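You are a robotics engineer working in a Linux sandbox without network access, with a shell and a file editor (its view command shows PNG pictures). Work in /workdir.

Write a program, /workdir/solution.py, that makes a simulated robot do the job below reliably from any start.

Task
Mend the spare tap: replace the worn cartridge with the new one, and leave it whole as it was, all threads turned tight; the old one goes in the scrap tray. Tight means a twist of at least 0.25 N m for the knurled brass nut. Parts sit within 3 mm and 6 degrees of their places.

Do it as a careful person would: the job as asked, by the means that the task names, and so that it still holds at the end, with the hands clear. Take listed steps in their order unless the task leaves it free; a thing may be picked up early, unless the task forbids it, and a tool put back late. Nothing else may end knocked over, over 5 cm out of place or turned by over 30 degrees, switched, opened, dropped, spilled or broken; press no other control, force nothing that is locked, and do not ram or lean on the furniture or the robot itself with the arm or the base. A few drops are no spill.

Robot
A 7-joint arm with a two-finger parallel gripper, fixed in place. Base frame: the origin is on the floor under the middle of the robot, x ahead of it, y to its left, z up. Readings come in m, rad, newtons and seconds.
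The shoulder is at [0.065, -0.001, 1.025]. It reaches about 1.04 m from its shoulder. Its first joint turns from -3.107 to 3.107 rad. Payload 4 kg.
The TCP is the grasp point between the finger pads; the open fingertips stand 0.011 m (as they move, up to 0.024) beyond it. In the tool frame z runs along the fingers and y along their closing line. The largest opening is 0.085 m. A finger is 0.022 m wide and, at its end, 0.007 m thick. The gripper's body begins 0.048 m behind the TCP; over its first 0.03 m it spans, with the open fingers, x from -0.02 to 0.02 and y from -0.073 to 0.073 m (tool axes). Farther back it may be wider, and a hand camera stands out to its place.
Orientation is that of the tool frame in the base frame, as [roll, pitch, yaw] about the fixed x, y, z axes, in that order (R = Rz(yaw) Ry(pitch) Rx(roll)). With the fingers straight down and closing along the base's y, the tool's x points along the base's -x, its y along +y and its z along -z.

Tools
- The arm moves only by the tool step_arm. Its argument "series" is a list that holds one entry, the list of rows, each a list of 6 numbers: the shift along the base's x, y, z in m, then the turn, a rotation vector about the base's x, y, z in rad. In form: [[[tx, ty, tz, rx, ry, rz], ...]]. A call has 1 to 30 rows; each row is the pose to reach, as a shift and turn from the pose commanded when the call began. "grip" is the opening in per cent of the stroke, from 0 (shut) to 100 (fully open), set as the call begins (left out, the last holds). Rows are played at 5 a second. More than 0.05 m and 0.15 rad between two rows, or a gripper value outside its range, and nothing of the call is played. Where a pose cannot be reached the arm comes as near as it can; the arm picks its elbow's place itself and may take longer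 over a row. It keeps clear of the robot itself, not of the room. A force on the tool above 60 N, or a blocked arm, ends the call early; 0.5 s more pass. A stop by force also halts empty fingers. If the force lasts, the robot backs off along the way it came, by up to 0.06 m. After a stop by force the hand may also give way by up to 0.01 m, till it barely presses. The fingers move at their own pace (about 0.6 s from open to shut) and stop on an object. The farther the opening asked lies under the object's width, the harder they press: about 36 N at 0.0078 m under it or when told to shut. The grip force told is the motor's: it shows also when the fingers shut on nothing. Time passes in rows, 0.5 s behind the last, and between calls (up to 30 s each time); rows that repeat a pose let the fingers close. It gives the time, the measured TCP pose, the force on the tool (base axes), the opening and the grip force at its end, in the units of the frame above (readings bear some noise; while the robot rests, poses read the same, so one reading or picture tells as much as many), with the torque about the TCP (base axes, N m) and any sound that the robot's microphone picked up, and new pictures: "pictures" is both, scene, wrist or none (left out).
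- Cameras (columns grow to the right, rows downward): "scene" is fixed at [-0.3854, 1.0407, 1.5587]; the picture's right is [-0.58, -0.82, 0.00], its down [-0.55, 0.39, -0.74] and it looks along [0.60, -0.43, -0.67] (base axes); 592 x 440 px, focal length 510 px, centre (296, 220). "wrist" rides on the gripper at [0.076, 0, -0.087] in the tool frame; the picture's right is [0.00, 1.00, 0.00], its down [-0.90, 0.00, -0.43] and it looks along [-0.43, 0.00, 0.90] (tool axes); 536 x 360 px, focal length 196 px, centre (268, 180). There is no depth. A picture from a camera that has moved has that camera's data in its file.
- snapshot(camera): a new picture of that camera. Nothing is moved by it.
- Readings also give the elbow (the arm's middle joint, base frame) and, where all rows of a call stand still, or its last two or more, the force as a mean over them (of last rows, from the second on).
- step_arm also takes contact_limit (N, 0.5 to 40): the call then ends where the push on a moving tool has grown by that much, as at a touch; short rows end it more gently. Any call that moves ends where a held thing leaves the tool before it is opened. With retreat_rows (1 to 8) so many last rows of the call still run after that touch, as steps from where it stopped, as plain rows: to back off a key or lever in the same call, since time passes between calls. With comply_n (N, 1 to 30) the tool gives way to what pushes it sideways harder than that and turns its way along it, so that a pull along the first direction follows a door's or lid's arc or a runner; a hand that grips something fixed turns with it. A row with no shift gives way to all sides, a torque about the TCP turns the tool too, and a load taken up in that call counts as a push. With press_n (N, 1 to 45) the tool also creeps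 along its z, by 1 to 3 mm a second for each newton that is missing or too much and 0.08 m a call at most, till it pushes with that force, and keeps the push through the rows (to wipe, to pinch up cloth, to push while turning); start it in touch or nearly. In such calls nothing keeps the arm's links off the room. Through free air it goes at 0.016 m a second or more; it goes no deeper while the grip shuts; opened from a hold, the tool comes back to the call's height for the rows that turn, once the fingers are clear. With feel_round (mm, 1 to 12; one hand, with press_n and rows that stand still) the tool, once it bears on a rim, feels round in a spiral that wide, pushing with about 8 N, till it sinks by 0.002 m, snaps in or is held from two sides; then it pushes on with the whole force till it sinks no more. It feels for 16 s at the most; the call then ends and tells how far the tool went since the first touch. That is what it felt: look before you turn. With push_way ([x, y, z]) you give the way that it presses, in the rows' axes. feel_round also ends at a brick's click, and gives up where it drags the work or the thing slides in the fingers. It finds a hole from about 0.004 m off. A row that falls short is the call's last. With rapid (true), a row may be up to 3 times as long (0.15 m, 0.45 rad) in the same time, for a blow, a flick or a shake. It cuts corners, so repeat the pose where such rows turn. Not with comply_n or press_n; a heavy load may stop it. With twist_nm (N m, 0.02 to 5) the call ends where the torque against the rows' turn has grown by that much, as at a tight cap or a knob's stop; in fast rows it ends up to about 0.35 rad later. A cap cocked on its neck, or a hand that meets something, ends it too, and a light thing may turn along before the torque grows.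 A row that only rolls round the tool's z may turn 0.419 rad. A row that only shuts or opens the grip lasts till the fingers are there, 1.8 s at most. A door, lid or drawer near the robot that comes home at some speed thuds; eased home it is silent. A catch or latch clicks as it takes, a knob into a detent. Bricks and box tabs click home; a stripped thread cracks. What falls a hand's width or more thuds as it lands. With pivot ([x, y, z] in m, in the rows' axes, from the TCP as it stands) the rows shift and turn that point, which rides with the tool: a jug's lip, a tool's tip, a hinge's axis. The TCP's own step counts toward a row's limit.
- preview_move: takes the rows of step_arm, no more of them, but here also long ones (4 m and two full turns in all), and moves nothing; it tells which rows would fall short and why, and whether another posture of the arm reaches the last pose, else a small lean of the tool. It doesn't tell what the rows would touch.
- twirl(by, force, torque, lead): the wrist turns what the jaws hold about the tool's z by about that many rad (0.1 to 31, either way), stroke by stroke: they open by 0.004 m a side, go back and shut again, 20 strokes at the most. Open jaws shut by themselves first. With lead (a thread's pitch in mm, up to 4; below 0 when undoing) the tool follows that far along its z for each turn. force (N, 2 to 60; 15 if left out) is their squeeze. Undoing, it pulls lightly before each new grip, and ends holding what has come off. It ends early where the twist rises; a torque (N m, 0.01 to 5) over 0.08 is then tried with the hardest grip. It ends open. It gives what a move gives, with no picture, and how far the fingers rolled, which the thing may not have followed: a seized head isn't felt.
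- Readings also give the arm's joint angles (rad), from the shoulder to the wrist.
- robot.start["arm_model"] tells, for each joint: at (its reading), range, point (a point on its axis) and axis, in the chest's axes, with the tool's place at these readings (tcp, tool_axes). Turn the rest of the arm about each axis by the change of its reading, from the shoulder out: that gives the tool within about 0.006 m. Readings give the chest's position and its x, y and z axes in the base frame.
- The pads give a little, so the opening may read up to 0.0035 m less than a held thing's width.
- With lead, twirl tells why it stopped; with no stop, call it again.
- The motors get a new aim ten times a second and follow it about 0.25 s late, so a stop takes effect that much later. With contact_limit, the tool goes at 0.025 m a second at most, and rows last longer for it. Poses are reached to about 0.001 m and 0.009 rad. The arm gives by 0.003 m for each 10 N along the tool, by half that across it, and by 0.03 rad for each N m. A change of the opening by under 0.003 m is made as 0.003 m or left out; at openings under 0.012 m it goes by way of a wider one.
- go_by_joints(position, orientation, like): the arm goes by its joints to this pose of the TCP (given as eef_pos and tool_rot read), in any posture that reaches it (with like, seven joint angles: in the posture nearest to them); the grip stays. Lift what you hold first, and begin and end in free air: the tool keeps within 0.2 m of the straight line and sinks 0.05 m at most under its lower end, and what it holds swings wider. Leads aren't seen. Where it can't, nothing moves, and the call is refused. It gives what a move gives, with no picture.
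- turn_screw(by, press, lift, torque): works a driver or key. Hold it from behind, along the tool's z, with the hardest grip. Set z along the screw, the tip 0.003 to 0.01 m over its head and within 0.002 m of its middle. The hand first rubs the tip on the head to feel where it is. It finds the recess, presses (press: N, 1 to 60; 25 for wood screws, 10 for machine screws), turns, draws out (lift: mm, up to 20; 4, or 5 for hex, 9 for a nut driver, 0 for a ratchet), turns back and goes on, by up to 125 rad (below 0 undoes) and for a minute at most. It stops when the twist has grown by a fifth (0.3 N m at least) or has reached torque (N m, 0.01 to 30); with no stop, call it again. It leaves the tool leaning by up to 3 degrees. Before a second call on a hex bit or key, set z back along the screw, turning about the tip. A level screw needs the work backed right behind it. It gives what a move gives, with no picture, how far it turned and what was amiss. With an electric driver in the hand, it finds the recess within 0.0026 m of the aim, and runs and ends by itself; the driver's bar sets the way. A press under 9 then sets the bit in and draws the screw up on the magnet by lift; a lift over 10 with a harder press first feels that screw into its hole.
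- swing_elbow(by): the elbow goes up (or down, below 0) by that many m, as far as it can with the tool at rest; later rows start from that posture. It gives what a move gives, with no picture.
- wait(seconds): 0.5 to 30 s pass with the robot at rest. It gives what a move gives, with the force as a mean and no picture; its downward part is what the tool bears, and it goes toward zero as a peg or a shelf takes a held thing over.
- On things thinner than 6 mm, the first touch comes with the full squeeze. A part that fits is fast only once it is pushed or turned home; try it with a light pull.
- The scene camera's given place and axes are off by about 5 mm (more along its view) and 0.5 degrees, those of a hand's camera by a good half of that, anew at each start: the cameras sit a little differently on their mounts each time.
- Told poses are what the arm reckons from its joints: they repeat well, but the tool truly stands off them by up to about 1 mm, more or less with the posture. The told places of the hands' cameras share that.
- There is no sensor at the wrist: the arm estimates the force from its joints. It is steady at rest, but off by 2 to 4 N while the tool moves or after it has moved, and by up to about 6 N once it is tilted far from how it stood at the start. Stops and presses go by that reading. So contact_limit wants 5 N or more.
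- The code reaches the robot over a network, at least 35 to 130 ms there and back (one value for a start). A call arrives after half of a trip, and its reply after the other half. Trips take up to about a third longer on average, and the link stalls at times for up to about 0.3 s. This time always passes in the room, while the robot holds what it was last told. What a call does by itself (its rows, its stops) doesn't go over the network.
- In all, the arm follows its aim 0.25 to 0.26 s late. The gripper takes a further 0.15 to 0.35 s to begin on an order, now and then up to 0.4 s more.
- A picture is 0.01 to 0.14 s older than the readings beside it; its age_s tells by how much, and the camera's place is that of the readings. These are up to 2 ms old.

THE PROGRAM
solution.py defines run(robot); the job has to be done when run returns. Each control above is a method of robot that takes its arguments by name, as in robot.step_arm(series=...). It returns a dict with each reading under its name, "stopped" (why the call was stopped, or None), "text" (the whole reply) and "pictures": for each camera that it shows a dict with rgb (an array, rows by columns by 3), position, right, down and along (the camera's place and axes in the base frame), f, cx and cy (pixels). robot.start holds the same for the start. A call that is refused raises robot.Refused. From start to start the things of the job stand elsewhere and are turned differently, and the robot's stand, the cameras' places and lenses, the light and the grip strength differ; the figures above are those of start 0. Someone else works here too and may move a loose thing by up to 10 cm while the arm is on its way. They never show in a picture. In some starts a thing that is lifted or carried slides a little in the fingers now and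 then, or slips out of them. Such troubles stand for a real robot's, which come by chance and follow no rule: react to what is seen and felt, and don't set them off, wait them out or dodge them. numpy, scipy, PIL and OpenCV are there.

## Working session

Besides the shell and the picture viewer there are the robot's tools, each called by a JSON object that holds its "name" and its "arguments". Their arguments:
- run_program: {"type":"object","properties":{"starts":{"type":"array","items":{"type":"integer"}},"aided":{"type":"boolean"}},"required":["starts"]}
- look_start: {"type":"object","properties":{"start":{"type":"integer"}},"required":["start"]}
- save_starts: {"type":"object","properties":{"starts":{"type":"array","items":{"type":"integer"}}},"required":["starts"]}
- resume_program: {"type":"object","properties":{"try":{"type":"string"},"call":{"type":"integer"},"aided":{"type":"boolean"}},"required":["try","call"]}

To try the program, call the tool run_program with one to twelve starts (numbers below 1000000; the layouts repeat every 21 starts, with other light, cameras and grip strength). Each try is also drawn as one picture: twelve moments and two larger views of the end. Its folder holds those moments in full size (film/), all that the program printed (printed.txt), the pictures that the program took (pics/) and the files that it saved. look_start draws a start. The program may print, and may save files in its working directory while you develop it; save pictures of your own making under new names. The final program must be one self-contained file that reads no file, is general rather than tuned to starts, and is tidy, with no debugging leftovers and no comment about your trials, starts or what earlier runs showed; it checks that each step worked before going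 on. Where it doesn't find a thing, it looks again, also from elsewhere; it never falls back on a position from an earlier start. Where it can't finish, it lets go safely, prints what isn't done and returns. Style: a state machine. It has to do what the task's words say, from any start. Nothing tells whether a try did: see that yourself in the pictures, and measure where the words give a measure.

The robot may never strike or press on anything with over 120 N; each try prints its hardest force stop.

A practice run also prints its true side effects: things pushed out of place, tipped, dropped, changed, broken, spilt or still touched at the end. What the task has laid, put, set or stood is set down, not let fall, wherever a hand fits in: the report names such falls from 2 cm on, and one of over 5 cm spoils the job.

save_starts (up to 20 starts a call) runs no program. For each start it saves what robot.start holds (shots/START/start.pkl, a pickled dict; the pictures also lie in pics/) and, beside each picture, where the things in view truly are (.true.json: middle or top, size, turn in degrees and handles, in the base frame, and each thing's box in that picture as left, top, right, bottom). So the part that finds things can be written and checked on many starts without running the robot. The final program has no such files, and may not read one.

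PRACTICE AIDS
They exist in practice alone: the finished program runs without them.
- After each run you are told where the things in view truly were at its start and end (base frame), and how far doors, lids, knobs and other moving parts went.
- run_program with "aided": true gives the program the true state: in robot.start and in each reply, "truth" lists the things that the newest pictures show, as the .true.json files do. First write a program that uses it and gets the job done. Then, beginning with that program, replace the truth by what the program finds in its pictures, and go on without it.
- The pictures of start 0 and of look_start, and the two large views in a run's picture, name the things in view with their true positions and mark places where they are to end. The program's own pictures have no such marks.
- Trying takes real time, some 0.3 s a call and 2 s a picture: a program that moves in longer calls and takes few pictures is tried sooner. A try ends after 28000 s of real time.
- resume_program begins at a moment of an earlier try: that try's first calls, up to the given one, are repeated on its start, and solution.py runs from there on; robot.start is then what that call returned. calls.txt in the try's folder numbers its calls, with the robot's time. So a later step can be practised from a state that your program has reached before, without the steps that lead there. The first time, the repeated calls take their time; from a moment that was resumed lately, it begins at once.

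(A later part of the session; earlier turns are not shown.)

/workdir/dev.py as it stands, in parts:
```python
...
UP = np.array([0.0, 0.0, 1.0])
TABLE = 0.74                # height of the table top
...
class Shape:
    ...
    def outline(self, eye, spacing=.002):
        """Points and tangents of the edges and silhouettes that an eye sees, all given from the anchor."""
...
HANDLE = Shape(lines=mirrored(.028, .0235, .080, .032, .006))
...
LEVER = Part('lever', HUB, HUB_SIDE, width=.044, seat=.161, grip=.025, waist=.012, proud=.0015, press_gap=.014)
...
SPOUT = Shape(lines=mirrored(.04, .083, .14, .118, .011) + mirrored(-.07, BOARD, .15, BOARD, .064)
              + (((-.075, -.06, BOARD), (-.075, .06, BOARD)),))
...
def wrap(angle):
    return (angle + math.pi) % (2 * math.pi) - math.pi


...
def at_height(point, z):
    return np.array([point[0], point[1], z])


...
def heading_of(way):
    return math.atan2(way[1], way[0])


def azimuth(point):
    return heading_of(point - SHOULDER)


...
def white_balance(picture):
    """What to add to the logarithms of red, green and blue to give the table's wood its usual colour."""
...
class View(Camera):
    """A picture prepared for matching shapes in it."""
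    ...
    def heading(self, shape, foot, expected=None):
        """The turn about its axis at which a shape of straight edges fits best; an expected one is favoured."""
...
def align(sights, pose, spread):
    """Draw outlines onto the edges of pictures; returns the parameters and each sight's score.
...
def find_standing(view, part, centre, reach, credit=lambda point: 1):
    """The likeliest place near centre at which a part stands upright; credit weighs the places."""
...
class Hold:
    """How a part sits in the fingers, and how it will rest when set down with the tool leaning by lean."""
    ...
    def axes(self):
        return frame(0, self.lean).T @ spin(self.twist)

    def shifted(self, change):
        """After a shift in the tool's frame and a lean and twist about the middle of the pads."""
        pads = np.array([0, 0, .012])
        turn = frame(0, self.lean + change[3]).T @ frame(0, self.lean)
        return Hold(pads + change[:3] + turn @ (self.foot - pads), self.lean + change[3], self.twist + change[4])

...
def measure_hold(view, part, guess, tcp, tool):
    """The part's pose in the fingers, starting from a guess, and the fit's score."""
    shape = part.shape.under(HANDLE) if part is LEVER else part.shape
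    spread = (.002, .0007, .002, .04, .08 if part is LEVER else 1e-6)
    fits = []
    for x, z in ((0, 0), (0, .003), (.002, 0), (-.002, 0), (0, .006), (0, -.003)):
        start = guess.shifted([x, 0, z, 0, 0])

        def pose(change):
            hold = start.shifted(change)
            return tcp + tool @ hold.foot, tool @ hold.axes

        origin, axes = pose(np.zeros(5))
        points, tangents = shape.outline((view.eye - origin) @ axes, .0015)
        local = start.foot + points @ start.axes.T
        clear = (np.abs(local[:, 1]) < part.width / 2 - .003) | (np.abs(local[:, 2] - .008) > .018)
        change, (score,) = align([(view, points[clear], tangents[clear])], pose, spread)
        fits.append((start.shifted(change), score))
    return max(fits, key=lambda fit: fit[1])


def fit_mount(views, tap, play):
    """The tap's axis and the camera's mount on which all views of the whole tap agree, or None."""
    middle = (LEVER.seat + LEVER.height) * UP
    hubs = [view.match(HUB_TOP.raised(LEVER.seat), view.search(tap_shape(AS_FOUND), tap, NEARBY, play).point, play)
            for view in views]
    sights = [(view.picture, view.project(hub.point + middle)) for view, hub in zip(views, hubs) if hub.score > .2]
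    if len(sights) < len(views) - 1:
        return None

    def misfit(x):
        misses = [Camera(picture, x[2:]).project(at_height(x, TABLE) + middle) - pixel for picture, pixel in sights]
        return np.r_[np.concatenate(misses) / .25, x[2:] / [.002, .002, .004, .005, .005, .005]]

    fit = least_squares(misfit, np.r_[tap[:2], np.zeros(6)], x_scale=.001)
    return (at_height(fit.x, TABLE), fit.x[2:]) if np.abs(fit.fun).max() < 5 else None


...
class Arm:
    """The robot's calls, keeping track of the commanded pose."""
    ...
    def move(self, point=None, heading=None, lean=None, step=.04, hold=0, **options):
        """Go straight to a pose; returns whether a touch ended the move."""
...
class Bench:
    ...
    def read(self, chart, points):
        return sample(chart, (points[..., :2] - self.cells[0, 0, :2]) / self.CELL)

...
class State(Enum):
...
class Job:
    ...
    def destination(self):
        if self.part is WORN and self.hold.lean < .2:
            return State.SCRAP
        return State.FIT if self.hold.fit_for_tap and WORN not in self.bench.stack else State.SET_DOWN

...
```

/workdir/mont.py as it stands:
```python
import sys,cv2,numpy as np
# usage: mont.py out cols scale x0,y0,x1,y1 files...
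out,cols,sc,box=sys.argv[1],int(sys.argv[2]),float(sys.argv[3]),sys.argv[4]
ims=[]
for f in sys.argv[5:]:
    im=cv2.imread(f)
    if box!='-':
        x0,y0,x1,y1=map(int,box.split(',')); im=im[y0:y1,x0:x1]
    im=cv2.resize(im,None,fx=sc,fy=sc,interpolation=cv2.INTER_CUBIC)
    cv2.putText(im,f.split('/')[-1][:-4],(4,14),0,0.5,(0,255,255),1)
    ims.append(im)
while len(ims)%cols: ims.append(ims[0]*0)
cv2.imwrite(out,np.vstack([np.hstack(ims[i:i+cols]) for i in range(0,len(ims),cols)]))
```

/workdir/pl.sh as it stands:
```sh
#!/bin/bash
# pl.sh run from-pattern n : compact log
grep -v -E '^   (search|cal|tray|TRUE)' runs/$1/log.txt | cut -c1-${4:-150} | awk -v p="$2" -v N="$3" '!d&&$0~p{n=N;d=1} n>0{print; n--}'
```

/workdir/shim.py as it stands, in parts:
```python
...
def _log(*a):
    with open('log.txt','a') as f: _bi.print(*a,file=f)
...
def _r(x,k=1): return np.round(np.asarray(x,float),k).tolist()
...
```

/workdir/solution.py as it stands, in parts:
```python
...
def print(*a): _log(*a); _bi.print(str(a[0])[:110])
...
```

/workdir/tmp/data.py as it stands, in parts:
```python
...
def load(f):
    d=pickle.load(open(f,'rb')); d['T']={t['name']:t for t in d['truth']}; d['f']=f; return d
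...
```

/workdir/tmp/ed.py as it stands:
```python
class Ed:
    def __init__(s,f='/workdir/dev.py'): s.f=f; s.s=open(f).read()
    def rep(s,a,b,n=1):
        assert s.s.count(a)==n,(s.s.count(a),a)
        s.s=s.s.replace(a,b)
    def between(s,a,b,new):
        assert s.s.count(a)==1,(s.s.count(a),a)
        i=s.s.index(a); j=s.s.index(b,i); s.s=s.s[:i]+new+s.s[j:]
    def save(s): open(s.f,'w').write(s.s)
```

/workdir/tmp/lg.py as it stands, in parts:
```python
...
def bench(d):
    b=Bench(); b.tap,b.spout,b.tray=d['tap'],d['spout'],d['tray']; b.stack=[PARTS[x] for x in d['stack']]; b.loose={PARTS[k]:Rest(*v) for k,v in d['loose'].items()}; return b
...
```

View /workdir/tmp/o.png

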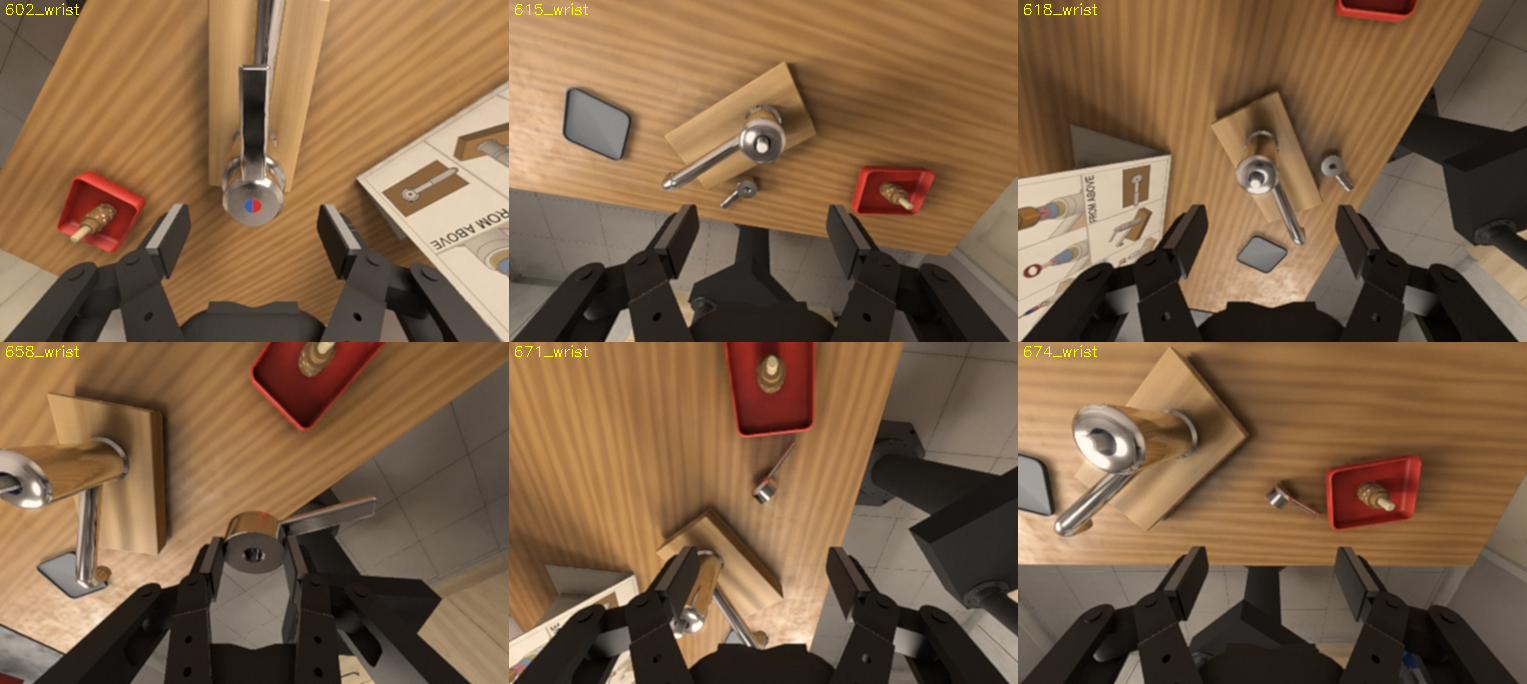

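```bash
cd /workdir/runs/036_start166/pics; python3 ../../../mont.py /workdir/tmp/o.png 4 0.75 - 568_wrist.png 572_wrist.png 583_wrist.png 600_wrist.png; cd /workdir; grep -h "yaw-tap" runs/03[2357]_*/log.txt | grep -c . ; for f in runs/03[2357]_*/log.txt; do grep -A3 'inspect lever' $f | grep -o 'yaw-tap.*' | cut -d' ' -f2; done | tr '\n' ' '
```

```text
116
```

View /workdir/tmp/o.png

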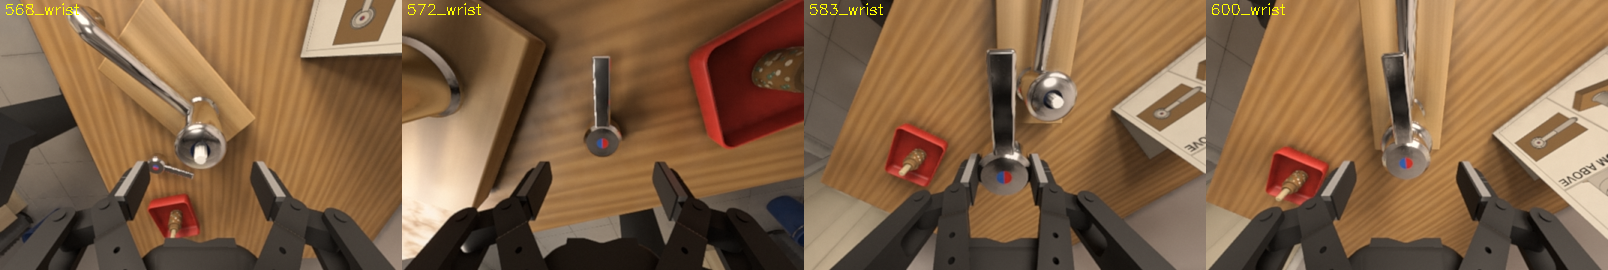

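```bash
cd /workdir; for f in runs/03[02357]_*/log.txt; do awk '/fit lever/{h=""} /hold/{h=$2" "$7$8} /spout err/{s=$(NF-1)} /inspect lever/{on=1;s0=s} on&&/TRUE/{print $NF, h, s0; on=0}' $f; done | tr '\n' ';'
```

```text
0 0.55 [1.1,0.1] -0.3;0 0.51 [0.8,0.0] 0.0;0 0.57 [0.9,-5.4] -0.4;-78 0.52 [1.0,-0.0] -77.7;1 0.51 [0.9,-0.9] -0.2;0 0.52 [1.2,0.2] 0.1;-1 0.45 [0.2,0.4] -0.2;0 0.54 [0.9,-0.1] -0.2;0 0.53 [1.0,-0.1] -0.3;0 0.47 [1.0,0.3] -0.0;0 0.46 [1.3,-0.2] -0.8;0 0.52 [1.3,-0.7] -0.2;0 0.49 [-0.2,0.2] -0.2;0 0.58 [1.1,0.1] -0.4;0 0.49 [1.3,-0.1] -0.4;-1 0.54 [1.4,-0.2] -0.7;1 0.46 [0.1,-0.1] -0.1;0 0.53 [1.1,-0.2] 0.1;-1 0.46 [0.9,0.5] 0.3;-1 0.53 [1.2,0.7] -0.6;0 0.55 [1.0,0.0] -0.7;1 0.45 [0.3,-0.1] 0.2;0 0.47 [1.1,0.2] -0.5;
```

```bash
cd /workdir; cat > tmp/unused.py <<'EOF'
import ast,collections,re
s=open('/workdir/dev.py').read(); t=ast.parse(s)
loads=collections.Counter(); defs=[]
for n in ast.walk(t):
    if isinstance(n,ast.Name) and isinstance(n.ctx,ast.Load): loads[n.id]+=1
    if isinstance(n,ast.Attribute) and isinstance(n.ctx,ast.Load): loads[n.attr]+=1
for n in ast.walk(t):
    if isinstance(n,(ast.FunctionDef,ast.ClassDef)): defs.append(n.name)
    if isinstance(n,(ast.Import,ast.ImportFrom)): defs+= [a.asname or a.name for a in n.names]
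    if isinstance(n,ast.Name) and isinstance(n.ctx,ast.Store): defs.append(n.id)
    if isinstance(n,ast.Attribute) and isinstance(n.ctx,ast.Store): defs.append(n.attr)
print('never loaded:',sorted({d for d in defs if not loads[d] and not loads[d.upper()]}))
for f in ast.walk(t):
    if isinstance(f,ast.FunctionDef):
        used={n.id for n in ast.walk(f) if isinstance(n,ast.Name) and isinstance(n.ctx,ast.Load)}
        mine={a.arg for a in f.args.args}|{n.id for n in ast.walk(f) if isinstance(n,ast.Name) and isinstance(n.ctx,ast.Store)}
        if mine-used-{'_','self'}: print(f.name,mine-used-{'_','self'})
import builtins
known=set(defs)|set(dir(builtins))|{a.arg for f in ast.walk(t) if isinstance(f,(ast.FunctionDef,ast.Lambda)) for a in f.args.args+[x for x in (f.args.vararg,f.args.kwarg) if x]}|{h.name for h in ast.walk(t) if isinstance(h,ast.ExceptHandler)}
print('undefined:',{n.id for n in ast.walk(t) if isinstance(n,ast.Name) and n.id not in known})
EOF
python3 tmp/unused.py; awk 'length>120' dev.py; cp dev.py dev_v6e.py; cp dev.py solution.py
```

```text
never loaded: ['_']
undefined: set()
```

{"name": "run_program", "arguments": {"starts": [172,173,174,175,176,177,178,179,180,181,182,183]}}

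```text
start 172: the program ran to its end; ended at 698 s after 388 calls; force stops 0; side effects: none; picture: runs/038_start172/film.png
truly, at the start (base frame, m): spare tap middle [0.302, 0.501, 0.806], turned -23.0 degrees; new cartridge middle [-0.031, 0.716, 0.781], turned 135.0 degrees; chrome dome middle [0.351, 0.48, 0.879], turned -23.0 degrees; tap lever middle [0.321, 0.493, 0.918], turned -23.0 degrees; scrap top [0.403, 0.212, 0.744], turned -51.0 degrees; scrap tray middle [0.403, 0.212, 0.755], turned -51.0 degrees
truly, at the end (base frame, m): spare tap middle [0.302, 0.501, 0.806], turned -23.0 degrees; chrome dome middle [0.351, 0.48, 0.879], turned -23.0 degrees; tap lever middle [0.321, 0.493, 0.918], turned -23.0 degrees; worn cartridge middle [0.405, 0.211, 0.78], turned -124.0 degrees; scrap top [0.403, 0.212, 0.744], turned -51.0 degrees; scrap tray middle [0.403, 0.212, 0.755], turned -51.0 degrees
The tap is mended.

start 173: the program ran to its end; ended at 660 s after 372 calls; force stops 0; side effects: none; picture: runs/038_start173/film.png
truly, at the start (base frame, m): spare tap middle [0.251, 0.44, 0.806], turned -46.0 degrees; new cartridge middle [-0.004, 0.725, 0.781], turned -22.0 degrees; chrome dome middle [0.288, 0.401, 0.879], turned -46.0 degrees; tap lever middle [0.266, 0.425, 0.918], turned -46.0 degrees; scrap top [0.443, 0.244, 0.744], turned -62.0 degrees; scrap tray middle [0.443, 0.244, 0.755], turned -62.0 degrees
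truly, at the end (base frame, m): spare tap middle [0.251, 0.439, 0.806], turned -46.0 degrees; chrome dome middle [0.288, 0.401, 0.879], turned -40.0 degrees; tap lever middle [0.266, 0.424, 0.918], turned -46.0 degrees; worn cartridge middle [0.443, 0.244, 0.78], turned -147.0 degrees; scrap top [0.443, 0.244, 0.744], turned -62.0 degrees; scrap tray middle [0.443, 0.244, 0.755], turned -62.0 degrees
The tap is mended.

start 174: the program ran to its end; ended at 703 s after 389 calls; force stops 0; side effects: none; picture: runs/038_start174/film.png
truly, at the start (base frame, m): spare tap middle [0.37, 0.621, 0.806], turned -49.0 degrees; new cartridge middle [0.044, 0.736, 0.781], turned -43.0 degrees; chrome dome middle [0.404, 0.58, 0.879], turned -49.0 degrees; tap lever middle [0.383, 0.605, 0.918], turned -49.0 degrees; scrap top [0.458, 0.314, 0.744], turned -79.0 degrees
truly, at the end (base frame, m): spare tap middle [0.37, 0.621, 0.806], turned -49.0 degrees; chrome dome middle [0.404, 0.581, 0.879], turned -53.0 degrees; tap lever middle [0.384, 0.605, 0.918], turned -50.0 degrees; worn cartridge middle [0.46, 0.315, 0.78], turned -141.0 degrees; scrap top [0.458, 0.314, 0.744], turned -79.0 degrees; scrap tray middle [0.458, 0.314, 0.755], turned -79.0 degrees
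INSPECT: the lever does not point along the spout
The tap is mended.

start 175: the program ran to its end; ended at 663 s after 373 calls; force stops 0; side effects: none; picture: runs/038_start175/film.png
truly, at the start (base frame, m): spare tap middle [0.368, 0.546, 0.806], turned -54.0 degrees; new cartridge middle [0.167, 0.726, 0.781], turned 139.0 degrees; chrome dome middle [0.399, 0.503, 0.879], turned -54.0 degrees; tap lever middle [0.381, 0.529, 0.918], turned -54.0 degrees; scrap top [0.642, 0.344, 0.744], turned -51.0 degrees
truly, at the end (base frame, m): spare tap middle [0.369, 0.546, 0.806], turned -54.0 degrees; chrome dome middle [0.4, 0.503, 0.879], turned -130.0 degrees; tap lever middle [0.381, 0.529, 0.918], turned -55.0 degrees; worn cartridge middle [0.639, 0.34, 0.78], turned -150.0 degrees; scrap top [0.642, 0.344, 0.744], turned -51.0 degrees; scrap tray middle [0.642, 0.344, 0.755], turned -51.0 degrees
The tap is mended.

start 176: the program ran to its end; ended at 636 s after 370 calls; force stops 0; side effects: none; picture: runs/038_start176/film.png
truly, at the start (base frame, m): spare tap middle [0.372, 0.363, 0.806], turned -81.0 degrees; new cartridge middle [0.131, 0.619, 0.781], turned 130.0 degrees; chrome dome middle [0.38, 0.311, 0.879], turned -81.0 degrees; tap lever middle [0.376, 0.343, 0.918], turned -81.0 degrees; scrap top [0.49, 0.136, 0.744], turned -44.0 degrees
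truly, at the end (base frame, m): spare tap middle [0.372, 0.363, 0.806], turned -81.0 degrees; chrome dome middle [0.38, 0.31, 0.879], turned -82.0 degrees; tap lever middle [0.375, 0.342, 0.918], turned -81.0 degrees; worn cartridge middle [0.492, 0.135, 0.78], turned -155.0 degrees; scrap top [0.49, 0.136, 0.744], turned -44.0 degrees; scrap tray middle [0.49, 0.136, 0.755], turned -44.0 degrees
INSPECT: the lever does not point along the spout
The tap is mended.

start 177: the program ran to its end; ended at 651 s after 350 calls; force stops 0; side effects: none; picture: runs/038_start177/film.png
truly, at the start (base frame, m): spare tap middle [0.307, 0.377, 0.806], turned -28.0 degrees; new cartridge middle [0.009, 0.652, 0.781], turned 53.0 degrees; chrome dome middle [0.354, 0.352, 0.879], turned -28.0 degrees; tap lever middle [0.326, 0.367, 0.918], turned -28.0 degrees; scrap top [0.465, 0.2, 0.744], turned -48.0 degrees; spares insert middle [0.034, 0.652, 0.744], turned -37.0 degrees
truly, at the end (base frame, m): spare tap middle [0.308, 0.377, 0.806], turned -28.0 degrees; chrome dome middle [0.354, 0.352, 0.879], turned -28.0 degrees; tap lever middle [0.326, 0.367, 0.918], turned -29.0 degrees; worn cartridge middle [0.467, 0.199, 0.78], turned -127.0 degrees; scrap top [0.465, 0.2, 0.744], turned -48.0 degrees; scrap tray middle [0.465, 0.2, 0.755], turned -48.0 degrees
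The tap is mended.

start 178: the program ran to its end; ended at 641 s after 368 calls; force stops 0; side effects: none; picture: runs/038_start178/film.png
truly, at the start (base frame, m): spare tap middle [0.492, 0.464, 0.806], turned -57.0 degrees; new cartridge middle [0.196, 0.788, 0.781], turned -151.0 degrees; chrome dome middle [0.521, 0.419, 0.879], turned -57.0 degrees; tap lever middle [0.504, 0.446, 0.918], turned -57.0 degrees; scrap top [0.697, 0.289, 0.744], turned -50.0 degrees
truly, at the end (base frame, m): spare tap middle [0.493, 0.463, 0.806], turned -57.0 degrees; chrome dome middle [0.521, 0.419, 0.879], turned -54.0 degrees; tap lever middle [0.504, 0.446, 0.918], turned -58.0 degrees; worn cartridge middle [0.68, 0.279, 0.78], turned -130.0 degrees; scrap top [0.697, 0.289, 0.744], turned -50.0 degrees; scrap tray middle [0.697, 0.289, 0.755], turned -50.0 degrees
The tap is mended.

start 179: the program ran to its end; ended at 883 s after 478 calls; force stops 0; side effects: none; picture: runs/038_start179/film.png
truly, at the start (base frame, m): spare tap middle [0.206, 0.577, 0.806], turned 5.0 degrees; new cartridge middle [0.041, 0.757, 0.781], turned 171.0 degrees; chrome dome middle [0.259, 0.582, 0.879], turned 5.0 degrees; tap lever middle [0.227, 0.579, 0.918], turned 5.0 degrees; scrap top [0.496, 0.253, 0.744], turned -63.0 degrees; scrap tray middle [0.496, 0.253, 0.755], turned -63.0 degrees
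truly, at the end (base frame, m): spare tap middle [0.206, 0.577, 0.806], turned 5.0 degrees; chrome dome middle [0.259, 0.582, 0.879], turned -1.0 degrees; tap lever middle [0.227, 0.579, 0.918], turned 5.0 degrees; worn cartridge middle [0.498, 0.251, 0.78], turned -111.0 degrees; scrap top [0.496, 0.253, 0.744], turned -63.0 degrees; scrap tray middle [0.496, 0.253, 0.755], turned -63.0 degrees
SET_DOWN: the washer slipped out of the fingers
INSPECT: the lever does not point along the spout
The tap is mended.

start 180: the program ran to its end; ended at 1718 s after 767 calls; force stops 0; side effects: none; picture: runs/038_start180/film.png
truly, at the start (base frame, m): spare tap middle [0.437, 0.547, 0.806], turned -35.0 degrees; new cartridge middle [0.134, 0.804, 0.781], turned 52.0 degrees; chrome dome middle [0.481, 0.517, 0.879], turned -35.0 degrees; tap lever middle [0.455, 0.535, 0.918], turned -35.0 degrees; scrap top [0.543, 0.295, 0.744], turned -45.0 degrees; scrap tray middle [0.543, 0.295, 0.755], turned -45.0 degrees
truly, at the end (base frame, m): spare tap middle [0.438, 0.547, 0.806], turned -35.0 degrees; chrome dome middle [0.481, 0.516, 0.879], turned -37.0 degrees; tap lever middle [0.455, 0.535, 0.918], turned -36.0 degrees; worn cartridge middle [0.545, 0.294, 0.78], turned -130.0 degrees; scrap top [0.543, 0.295, 0.744], turned -45.0 degrees; scrap tray middle [0.543, 0.295, 0.755], turned -45.0 degrees
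SET_DOWN: the lever slipped out of the fingers
The tap is mended.

start 181: the program ran to its end; ended at 642 s after 370 calls; force stops 0; side effects: none; picture: runs/038_start181/film.png
truly, at the start (base frame, m): spare tap middle [0.281, 0.492, 0.806], turned -59.0 degrees; new cartridge middle [0.04, 0.766, 0.781], turned -41.0 degrees; chrome dome middle [0.309, 0.446, 0.879], turned -59.0 degrees; tap lever middle [0.292, 0.474, 0.918], turned -59.0 degrees; scrap top [0.528, 0.297, 0.744], turned -37.0 degrees
truly, at the end (base frame, m): spare tap middle [0.281, 0.492, 0.806], turned -59.0 degrees; chrome dome middle [0.309, 0.446, 0.879], turned -58.0 degrees; tap lever middle [0.292, 0.474, 0.918], turned -59.0 degrees; worn cartridge middle [0.529, 0.297, 0.78], turned -147.0 degrees; scrap top [0.528, 0.297, 0.744], turned -37.0 degrees; scrap tray middle [0.528, 0.297, 0.755], turned -37.0 degrees
The tap is mended.

start 182: the program ran to its end; ended at 1233 s after 670 calls; force stops 0; side effects: none; picture: runs/038_start182/film.png
truly, at the start (base frame, m): spare tap middle [0.466, 0.505, 0.806], turned -80.0 degrees; new cartridge middle [0.179, 0.727, 0.781], turned -61.0 degrees; chrome dome middle [0.476, 0.452, 0.879], turned -80.0 degrees; tap lever middle [0.47, 0.484, 0.918], turned -80.0 degrees; scrap top [0.593, 0.241, 0.744], turned -45.0 degrees
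truly, at the end (base frame, m): spare tap middle [0.466, 0.504, 0.806], turned -79.0 degrees; chrome dome middle [0.476, 0.452, 0.879], turned -80.0 degrees; tap lever middle [0.47, 0.483, 0.918], turned -79.0 degrees; worn cartridge middle [0.595, 0.243, 0.78], turned -147.0 degrees; scrap top [0.593, 0.241, 0.744], turned -45.0 degrees; scrap tray middle [0.593, 0.241, 0.755], turned -45.0 degrees
FIT: the new cartridge slipped out of the fingers
PICK_UP: the nut slipped out of the fingers
SET_DOWN: the arm does not reach its aim
INSPECT: the lever does not point along the spout
The tap is mended.

start 183: the program ran to its end; ended at 674 s after 370 calls; force stops 0; side effects: none; picture: runs/038_start183/film.png
truly, at the start (base frame, m): spare tap middle [0.324, 0.534, 0.806], turned -4.0 degrees; new cartridge middle [0.04, 0.804, 0.781], turned 33.0 degrees; chrome dome middle [0.377, 0.531, 0.879], turned -4.0 degrees; tap lever middle [0.345, 0.533, 0.918], turned -4.0 degrees; scrap top [0.493, 0.351, 0.744], turned -64.0 degrees; scrap tray middle [0.493, 0.351, 0.755], turned -64.0 degrees
truly, at the end (base frame, m): spare tap middle [0.324, 0.534, 0.806], turned -4.0 degrees; chrome dome middle [0.377, 0.53, 0.879], turned -5.0 degrees; tap lever middle [0.345, 0.533, 0.918], turned -4.0 degrees; worn cartridge middle [0.495, 0.351, 0.78], turned -98.0 degrees; scrap top [0.493, 0.351, 0.744], turned -64.0 degrees; scrap tray middle [0.493, 0.351, 0.755], turned -64.0 degrees
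The tap is mended.
```

```bash
cd /workdir; for s in 174 176; do ls runs/038_start$s/pics/*wrist.png | tail -8 | head -5; done > tmp/fl; python3 mont.py tmp/o.png 5 1.1 130,0,410,280 $(cat tmp/fl)
```

```text
(no output)
```

View /workdir/tmp/o.png

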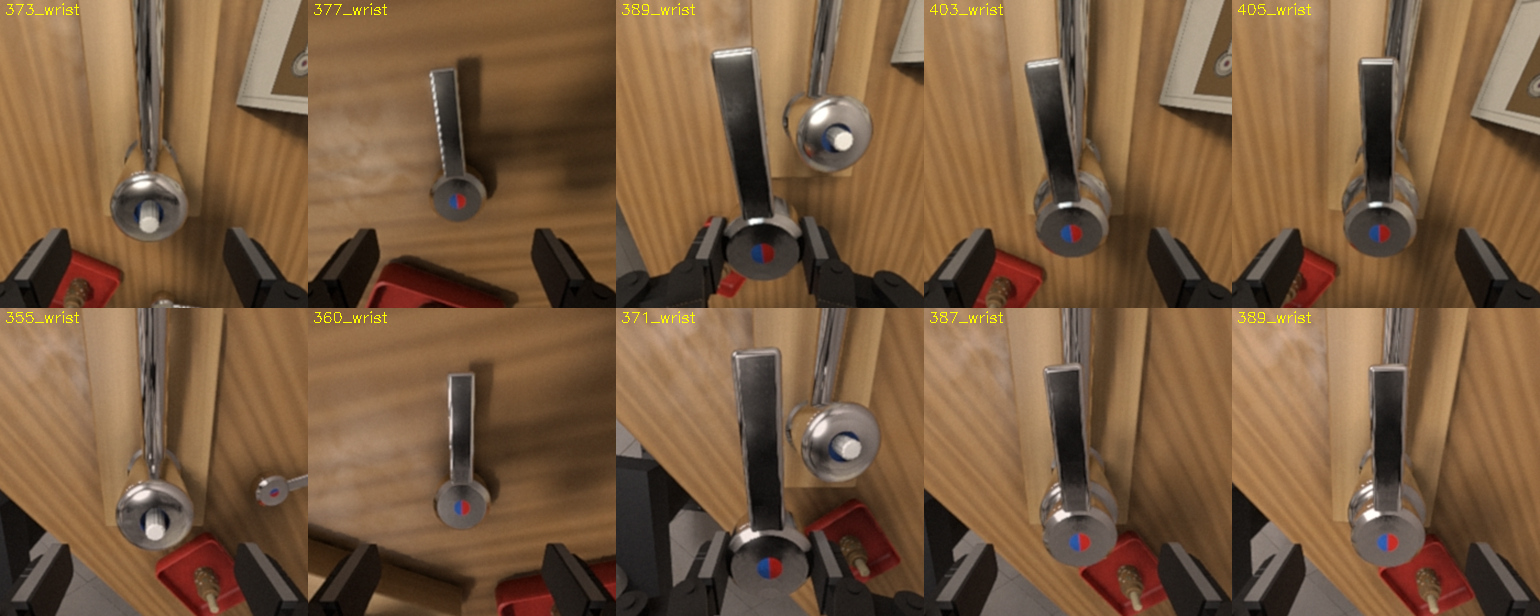

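```bash
cd /workdir/tmp; cat ../runs/038_start174/pics/389_wrist.json | cut -c1-600; cat > t47.py <<'EOF'
from lg import *
import json
def P(run,n):
    j=json.load(open(f'/workdir/runs/{run}/pics/{n:03d}_wrist.json')); j['rgb']=cv2.imread(f'/workdir/runs/{run}/pics/{n:03d}_wrist.png')[:,:,::-1].copy(); return j
EOF
```

```text
{"position": [0.3452, 0.5711, 1.0557], "right": [0.7642, 0.645, -0.0001], "down": [0.5816, -0.6891, 0.4322], "along": [0.2786, -0.3304, -0.9018], "f": 196.4, "cx": 268.0, "cy": 180.0, "age_s": 0.12}
```

```bash
cd /workdir/tmp; cat >> t47.py <<'EOF'
def calib(run,tap):
    ns=sorted(int(f.split('/')[-1][:3]) for f in glob.glob(f'/workdir/runs/{run}/pics/*wrist.png'))[1:]
    pics=[P(run,n) for n in ns[:9]]; bal=white_balance(pics[0])
    k=next(i for i,p in enumerate(pics) if abs(p['position'][2]-(TABLE+.387))<.01)
    pics=[pics[0]]+pics[k:k+5]; mount=np.zeros(6); tap=at_height(tap,TABLE)
    for play in (.004,.001): tap,mount=fit_mount([View(p,mount,bal) for p in pics],tap,play)
    return tap,mount,bal
def toolpose(p):
    A=np.c_[p['right'],p['down'],p['along']]; c,s=.9018,.4322
    T=A@np.array([[0,-c,-s],[1,0,0],[0,-s,c]]).T
    return np.array(p['position'])-T@[.076,0,-.087],T
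CASES=(('038_start174',[.404,.58],377,389,403),('038_start176',[.38,.311],360,371,387),('036_start166',[.434,.562],572,583,600))
if __name__=='__main__':
  for run,tap,a,b,c in CASES:
    tap,mount,bal=calib(run,np.array(tap))
    pa,pb,pc=(P(run,n) for n in (a,b,c)); va,vb,vc=(View(p,mount,bal) for p in (pa,pb,pc))
    tcp,T=toolpose(pa); r=find_standing(va,LEVER,at_height(tcp,TABLE),.02)
    print(run,'locate',round(r.score,2),r.foot.round(3),'handle-hand',round(math.degrees(wrap(heading_of(r.axes[:,0])-heading_of(T[:,0]))),1),'hand-az',round(wrap(heading_of(T[:,0])-azimuth(tcp)),2))
    tcp,T=toolpose(pb)
    for tw in (0,.04,.08,.12):
        h,s=measure_hold(vb,LEVER,Hold(np.array([0,0,LEVER.grip]),0,tw),tcp,T); print('   ',tw,round(s,2),round(math.degrees(h.twist),1),(h.foot*1000).round(1),round(h.lean,3))
    tcp,T=toolpose(pc); print('  after',round(math.degrees(wrap(vc.heading(HANDLE,tap+LEVER.seat*UP)-vc.heading(SPOUT,tap))),1),'spout-hand',round(math.degrees(wrap(vc.heading(SPOUT,tap)-heading_of(T[:,0]))),1))
EOF
python3 t47.py
```

```text
038_start174 locate 0.47 [0.6   0.38  0.739] handle-hand 4.0 hand-az 0.02
    0 0.36 -0.4 [ 0.1 -0.1 23. ] 0.029
    0.04 0.39 2.7 [-0.2 -0.  23.3] 0.033
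    0.08 0.5 5.4 [-0. -0. 23.] 0.032
    0.12 0.5 5.4 [-0.1 -0.  23.2] 0.032
  after 6.9 spout-hand -0.6
038_start176 locate 0.41 [0.54 0.3  0.74] handle-hand 0.1 hand-az -0.0
    0 0.33 0.1 [-0.4 -0.  23.8] 0.073
    0.04 0.41 2.3 [ 0.1 -0.1 23.3] 0.064
    0.08 0.44 3.3 [-0.2  0.  23.6] 0.069
    0.12 0.32 7.1 [-0.2 -0.  23.6] 0.071
  after 4.5 spout-hand 0.0
036_start166 locate 0.46 [0.44 0.4  0.74] handle-hand 0.5 hand-az -0.35
    0 0.48 0.9 [-1.1 -0.2 23. ] 0.051
    0.04 0.49 1.2 [-1.4 -0.2 23.3] 0.055
    0.08 0.36 3.7 [-0.5 -0.2 22.6] 0.042
    0.12 0.34 6.3 [-0.6 -0.2 22.7] 0.041
  after 5.6 spout-hand 0.0
```

```bash
cd /workdir/tmp; cat > e47.py <<'EOF'
from ed import Ed
e=Ed()
e.between("    fits = []\n    for x, z in ((0, 0), (0, .003)","def fit_mount(",'''
    def fit(start):
        def pose(change):
            hold = start.shifted(change)
            return tcp + tool @ hold.foot, tool @ hold.axes

        origin, axes = pose(np.zeros(5))
        points, tangents = shape.outline((view.eye - origin) @ axes, .0015)
        local = start.foot + points @ start.axes.T
        clear = (np.abs(local[:, 1]) < part.width / 2 - .003) | (np.abs(local[:, 2] - .008) > .018)
        change, (score,) = align([(view, points[clear], tangents[clear])], pose, spread)
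        return start.shifted(change), score

    def best(starts):
        return max(map(fit, starts), key=lambda result: result[1])

    if part is LEVER:
        guess = replace(guess, twist=best(guess.shifted([0, 0, 0, 0, x]) for x in np.linspace(-.28, .28, 15))[0].twist)
    return best(guess.shifted([x, 0, z, 0, 0])
                for x, z in ((0, 0), (0, .003), (.002, 0), (-.002, 0), (0, .006), (0, -.003)))


''')
e.save()
EOF
python3 e47.py; python3 t47.py; cd ..; cat > extra.py <<'EOF'


_pl0=Arm.play
def _pl(a,*x,**k):
    r=_pl0(a,*x,**k)
    if a.load is LEVER:
        t=next((t for t in a.robot.snapshot(camera='wrist').get('truth') or [] if t['name']=='tap lever'),None)
        if t: _log('     lev',a.reply['t'],'twist',round(math.degrees(wrap(math.radians(t['yaw'])+math.pi-heading_of(a.tool[:,0])))),'tilt',t['tilt'],_r(a.tool.T@(t['centre']-a.tcp)*1000,0),a.reply['finger_gap'],a.reply['finger_force'],'z',round(a.tcp[2],3))
    return r
Arm.play=_pl
EOF
cat dev.py shim.py extra.py > solution.py
```

```text
038_start174 locate 0.47 [0.6   0.38  0.739] handle-hand 4.0 hand-az 0.02
    0 0.5 5.4 [-0.3 -0.  23.3] 0.034
    0.04 0.5 5.4 [-0.3 -0.  23.3] 0.034
    0.08 0.5 5.4 [-0.3 -0.  23.3] 0.034
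    0.12 0.5 5.4 [-0.3 -0.  23.3] 0.034
  after 6.9 spout-hand -0.6
038_start176 locate 0.41 [0.54 0.3  0.74] handle-hand 0.1 hand-az -0.0
    0 0.45 3.3 [-0.4  0.  23.7] 0.073
    0.04 0.45 3.3 [-0.4  0.  23.7] 0.073
    0.08 0.45 3.3 [-0.4  0.  23.7] 0.073
    0.12 0.45 3.3 [-0.4  0.  23.7] 0.073
  after 4.5 spout-hand 0.0
036_start166 locate 0.46 [0.44 0.4  0.74] handle-hand 0.5 hand-az -0.35
    0 0.49 1.1 [-1.2 -0.2 23.1] 0.054
    0.04 0.49 1.1 [-1.2 -0.2 23.1] 0.054
    0.08 0.49 1.1 [-1.2 -0.2 23.1] 0.054
    0.12 0.49 1.1 [-1.2 -0.2 23.1] 0.054
  after 5.6 spout-hand 0.0
```

{"name": "run_program", "arguments": {"starts": [174,176,179], "aided": true}}

```text
start 174: the program ran to its end; ended at 886 s after 460 calls; force stops 0; side effects: none; picture: runs/039_start174/film.png
truly, at the start (base frame, m): spare tap middle [0.37, 0.621, 0.806], turned -49.0 degrees; new cartridge middle [0.044, 0.736, 0.781], turned -43.0 degrees; chrome dome middle [0.404, 0.58, 0.879], turned -49.0 degrees; tap lever middle [0.383, 0.605, 0.918], turned -49.0 degrees; scrap top [0.458, 0.314, 0.744], turned -79.0 degrees
truly, at the end (base frame, m): spare tap middle [0.37, 0.621, 0.806], turned -49.0 degrees; chrome dome middle [0.405, 0.58, 0.879], turned -61.0 degrees; tap lever middle [0.384, 0.605, 0.918], turned -49.0 degrees; worn cartridge middle [0.461, 0.314, 0.78], turned -140.0 degrees; scrap top [0.458, 0.314, 0.744], turned -79.0 degrees; scrap tray middle [0.458, 0.314, 0.755], turned -79.0 degrees
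PICK_UP: the lever slipped out of the fingers
The tap is mended.

start 176: the program ran to its end; ended at 597 s after 364 calls; force stops 0; side effects: none; picture: runs/039_start176/film.png
truly, at the start (base frame, m): spare tap middle [0.372, 0.363, 0.806], turned -81.0 degrees; new cartridge middle [0.131, 0.619, 0.781], turned 130.0 degrees; chrome dome middle [0.38, 0.311, 0.879], turned -81.0 degrees; tap lever middle [0.376, 0.343, 0.918], turned -81.0 degrees; scrap top [0.49, 0.136, 0.744], turned -44.0 degrees
truly, at the end (base frame, m): spare tap middle [0.373, 0.363, 0.806], turned -81.0 degrees; chrome dome middle [0.381, 0.31, 0.879], turned -71.0 degrees; tap lever middle [0.376, 0.342, 0.918], turned -82.0 degrees; worn cartridge middle [0.491, 0.136, 0.78], turned -141.0 degrees; scrap top [0.49, 0.136, 0.744], turned -44.0 degrees; scrap tray middle [0.49, 0.136, 0.755], turned -44.0 degrees
The tap is mended.

start 179: the program ran to its end; ended at 738 s after 404 calls; force stops 0; side effects: none; picture: runs/039_start179/film.png
truly, at the start (base frame, m): spare tap middle [0.206, 0.577, 0.806], turned 5.0 degrees; new cartridge middle [0.041, 0.757, 0.781], turned 171.0 degrees; chrome dome middle [0.259, 0.582, 0.879], turned 5.0 degrees; tap lever middle [0.227, 0.579, 0.918], turned 5.0 degrees; scrap top [0.496, 0.253, 0.744], turned -63.0 degrees; scrap tray middle [0.496, 0.253, 0.755], turned -63.0 degrees
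truly, at the end (base frame, m): spare tap middle [0.207, 0.576, 0.806], turned 5.0 degrees; chrome dome middle [0.26, 0.581, 0.879], turned -3.0 degrees; tap lever middle [0.227, 0.579, 0.918], turned 3.0 degrees; worn cartridge middle [0.497, 0.252, 0.78], turned -111.0 degrees; scrap top [0.496, 0.253, 0.744], turned -63.0 degrees; scrap tray middle [0.496, 0.253, 0.755], turned -63.0 degrees
felt 712.2 [0.2602, 0.5783, 0.9279][0.9, 1.3, -3.7] mean force: [-0.39, -2.69, 4.72] the tool went since the f
The tap is mended.
```

```bash
cd /workdir; for s in 174 176 179; do echo == $s; ./pl.sh 039_start$s 'locate lever' 60 120 | grep -v 'find3\|tap \[' | awk '/check_scrap/{exit} {print}' | head -32; done
```

```text
== 174
[614.1] locate lever (pic 38)
   grasp turn -0.01 lean 0 release 0 gap 0.062 room 0.06 r 0.66
   standing lever 0.47 [0.6, 0.38, 0.752] tilt 0 err [-0.5, -0.6, 0.2] tilt 0
[620.9] pick_up lever (pic 39)
   grasp turn -0.01 lean 0 release 0 gap 0.062 room 0.06 r 0.66
PICK_UP: the lever slipped out of the fingers
   at [0.6003, 0.3795, 0.8092] 0.0216 2.5 stopped in row 6: the held thing left the tool; th []
    [([0.624, 0.393, 0.756], -146.0, 0)]
[630.7] recover lever (pic 39)
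[634.7] search lever (pic 39)
[804.9] pick_up lever (pic 60)
   grasp turn -0.04 lean 0 release 0 gap 0.062 room 0.058 r 0.65
     lev 845.9 twist 2 tilt 0 [33.0, -1.0, 11.0] 0.044 43.7 z 0.816
     lev 846.9 twist 2 tilt 0 [33.0, -1.0, 10.0] 0.044 43.5 z 0.839
     lev 848.4 twist 2 tilt 0 [32.0, -1.0, 10.0] 0.044 43.6 z 0.969
[848.4] fit lever (pic 60)
     lev 852.0 twist 2 tilt 0 [32.0, -1.0, 10.0] 0.044 44.1 z 0.969
     lev 853.1 twist 2 tilt 0 [33.0, -1.0, 10.0] 0.044 43.9 z 0.969
   hold 0.5 d [0.0, -0.5, 1.1] [0.4, 1.8] err [-0.6, -0.5, -0.2] tilt 0
     lev 855.1 twist 2 tilt 1 [32.0, -1.0, 10.0] 0.044 44.3 z 0.971
     lev 856.2 twist 2 tilt 1 [32.0, -0.0, 10.0] 0.044 43.7 z 0.948
     lev 857.3 twist 2 tilt 1 [33.0, -0.0, 10.0] 0.044 43.6 z 0.949
     lev 858.4 twist 2 tilt 1 [32.0, -0.0, 10.0] 0.044 43.3 z 0.949
     lev 860.9 twist 2 tilt 0 [32.0, -1.0, 10.0] 0.044 43.5 z 0.929
   lowered, excess 0.1 gap 0.044 43.5 F [-0.7, -0.8, 1.3]
[862.2] press lever (pic 61)
      ['heard: snap'] 21 [0.4039, 0.5801, 0.9504]
[875.0] inspect lever (pic 61)
== 176
[542.5] locate lever (pic 36)
   grasp turn -0.0 lean 0 release 0 gap 0.062 room 0.06 r 0.57
   standing lever 0.41 [0.541, 0.3, 0.752] tilt 0 err [-0.4, -0.8, 0.2] tilt 0
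[548.3] pick_up lever (pic 37)
   grasp turn 0.01 lean 0 release 0 gap 0.062 room 0.06 r 0.57
     lev 558.7 twist 1 tilt 0 [34.0, -1.0, 9.0] 0.0439 30.8 z 0.815
     lev 559.5 twist 1 tilt 0 [34.0, -1.0, 7.0] 0.0439 31.0 z 0.839
     lev 560.9 twist 1 tilt 0 [33.0, -1.0, 8.0] 0.0439 30.8 z 0.97
[560.9] fit lever (pic 37)
     lev 563.5 twist 1 tilt 0 [33.0, -0.0, 8.0] 0.0439 30.9 z 0.97
     lev 564.5 twist 1 tilt 0 [34.0, -1.0, 8.0] 0.0439 30.6 z 0.97
   hold 0.44 d [1.1, -0.4, -1.6] [0.5, 1.3] err [-0.5, -0.2, -1.1] tilt 0
     lev 567.1 twist 1 tilt 0 [33.0, -1.0, 8.0] 0.0439 30.8 z 0.969
     lev 568.1 twist 1 tilt 0 [34.0, -1.0, 8.0] 0.0439 30.7 z 0.946
     lev 569.3 twist 0 tilt 0 [34.0, -1.0, 8.0] 0.0439 30.3 z 0.947
     lev 571.0 twist 1 tilt 0 [33.0, -1.0, 8.0] 0.0439 30.9 z 0.946
     lev 573.3 twist 1 tilt 0 [33.0, -0.0, 8.0] 0.0439 30.2 z 0.927
   lowered, excess 0.9 gap 0.0439 30.2 F [-1.3, -0.2, 2.5]
[574.5] press lever (pic 38)
      ['heard: snap'] 21 [0.3801, 0.3099, 0.9502]
[586.9] inspect lever (pic 38)
== 179
[669.4] locate lever (pic 38)
   grasp turn 0.01 lean 0 release 0 gap 0.062 room 0.047 r 0.54
   standing lever 0.41 [0.381, 0.44, 0.752] tilt 0 err [-0.6, -1.1, 0.2] tilt 0
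[676.1] pick_up lever (pic 39)
   grasp turn 0.0 lean 0 release 0 gap 0.062 room 0.047 r 0.54
     lev 686.5 twist 1 tilt 0 [33.0, 0.0, 8.0] 0.0441 35.7 z 0.815
     lev 687.5 twist 1 tilt 0 [33.0, 0.0, 8.0] 0.0441 35.4 z 0.839
     lev 689.0 twist 1 tilt 0 [33.0, 0.0, 8.0] 0.0441 35.8 z 0.97
[689.0] fit lever (pic 39)
     lev 693.5 twist 0 tilt 0 [34.0, -1.0, 8.0] 0.0441 36.0 z 0.969
     lev 694.6 twist 0 tilt 0 [34.0, -1.0, 8.0] 0.0441 35.6 z 0.97
   hold 0.45 d [1.9, -0.5, -1.2] [1.1, 0.1] err [0.1, 0.2, -1.2] tilt 0
     lev 696.8 twist 0 tilt 0 [34.0, -1.0, 8.0] 0.0441 35.4 z 0.969
     lev 697.9 twist 0 tilt 0 [34.0, 0.0, 9.0] 0.0441 35.7 z 0.947
     lev 699.0 twist 0 tilt 0 [33.0, -0.0, 8.0] 0.0441 35.3 z 0.946
     lev 700.1 twist 0 tilt 0 [33.0, 0.0, 8.0] 0.0441 35.7 z 0.948
     lev 702.0 twist 0 tilt 0 [33.0, -0.0, 9.0] 0.0441 35.4 z 0.939
     lev 703.4 twist 0 tilt 0 [34.0, -0.0, 8.0] 0.0441 35.8 z 0.938
   lowered, excess 11.5 gap 0.0441 35.8 F [-0.4, -4.0, -2.0]
felt 712.2 [0.2602, 0.5783, 0.9279][0.9, 1.3, -3.7] mean force: [-0.39, -2.69, 4.72] the tool went since the first touch
[714.2] press lever (pic 40)
      ['heard: snap'] 15 [0.2583, 0.5817, 0.95]
[725.0] inspect lever (pic 40)
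```

```bash
cd /workdir/tmp; cat > e48.py <<'EOF'
from ed import Ed
e=Ed()
e.rep('''            self.arm.move(self.hold.tcp(bench.tap + (highest + .008) * UP, heading), step=.01)
            return State.FIT
''','''            self.arm.move(self.hold.tcp(bench.tap + (highest + .008) * UP, heading), step=.01)
            self.hold.toppled = self.visits[State.FIT, part] % 3 == 0       # every third time, take a fresh grip
            return self.destination()
''')
e.rep("toppled: bool = False   # it did not stand upright when it was taken","toppled: bool = False   # it did not stand upright when it was taken, or may have tipped in the fingers")
e.save()
EOF
python3 e48.py; cd ..; python3 tmp/unused.py; awk 'length>120' dev.py; sed -n '/^def measure_hold/,/^def fit_mount/p' dev.py | head -12; cp dev.py dev_v6f.py; cp dev.py solution.py
```

```text
never loaded: ['_']
undefined: set()
def measure_hold(view, part, guess, tcp, tool):
    """The part's pose in the fingers, starting from a guess, and the fit's score."""
    shape = part.shape.under(HANDLE) if part is LEVER else part.shape
    spread = (.002, .0007, .002, .04, .08 if part is LEVER else 1e-6)

    def fit(start):
        def pose(change):
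            hold = start.shifted(change)
            return tcp + tool @ hold.foot, tool @ hold.axes

        origin, axes = pose(np.zeros(5))
        points, tangents = shape.outline((view.eye - origin) @ axes, .0015)
```

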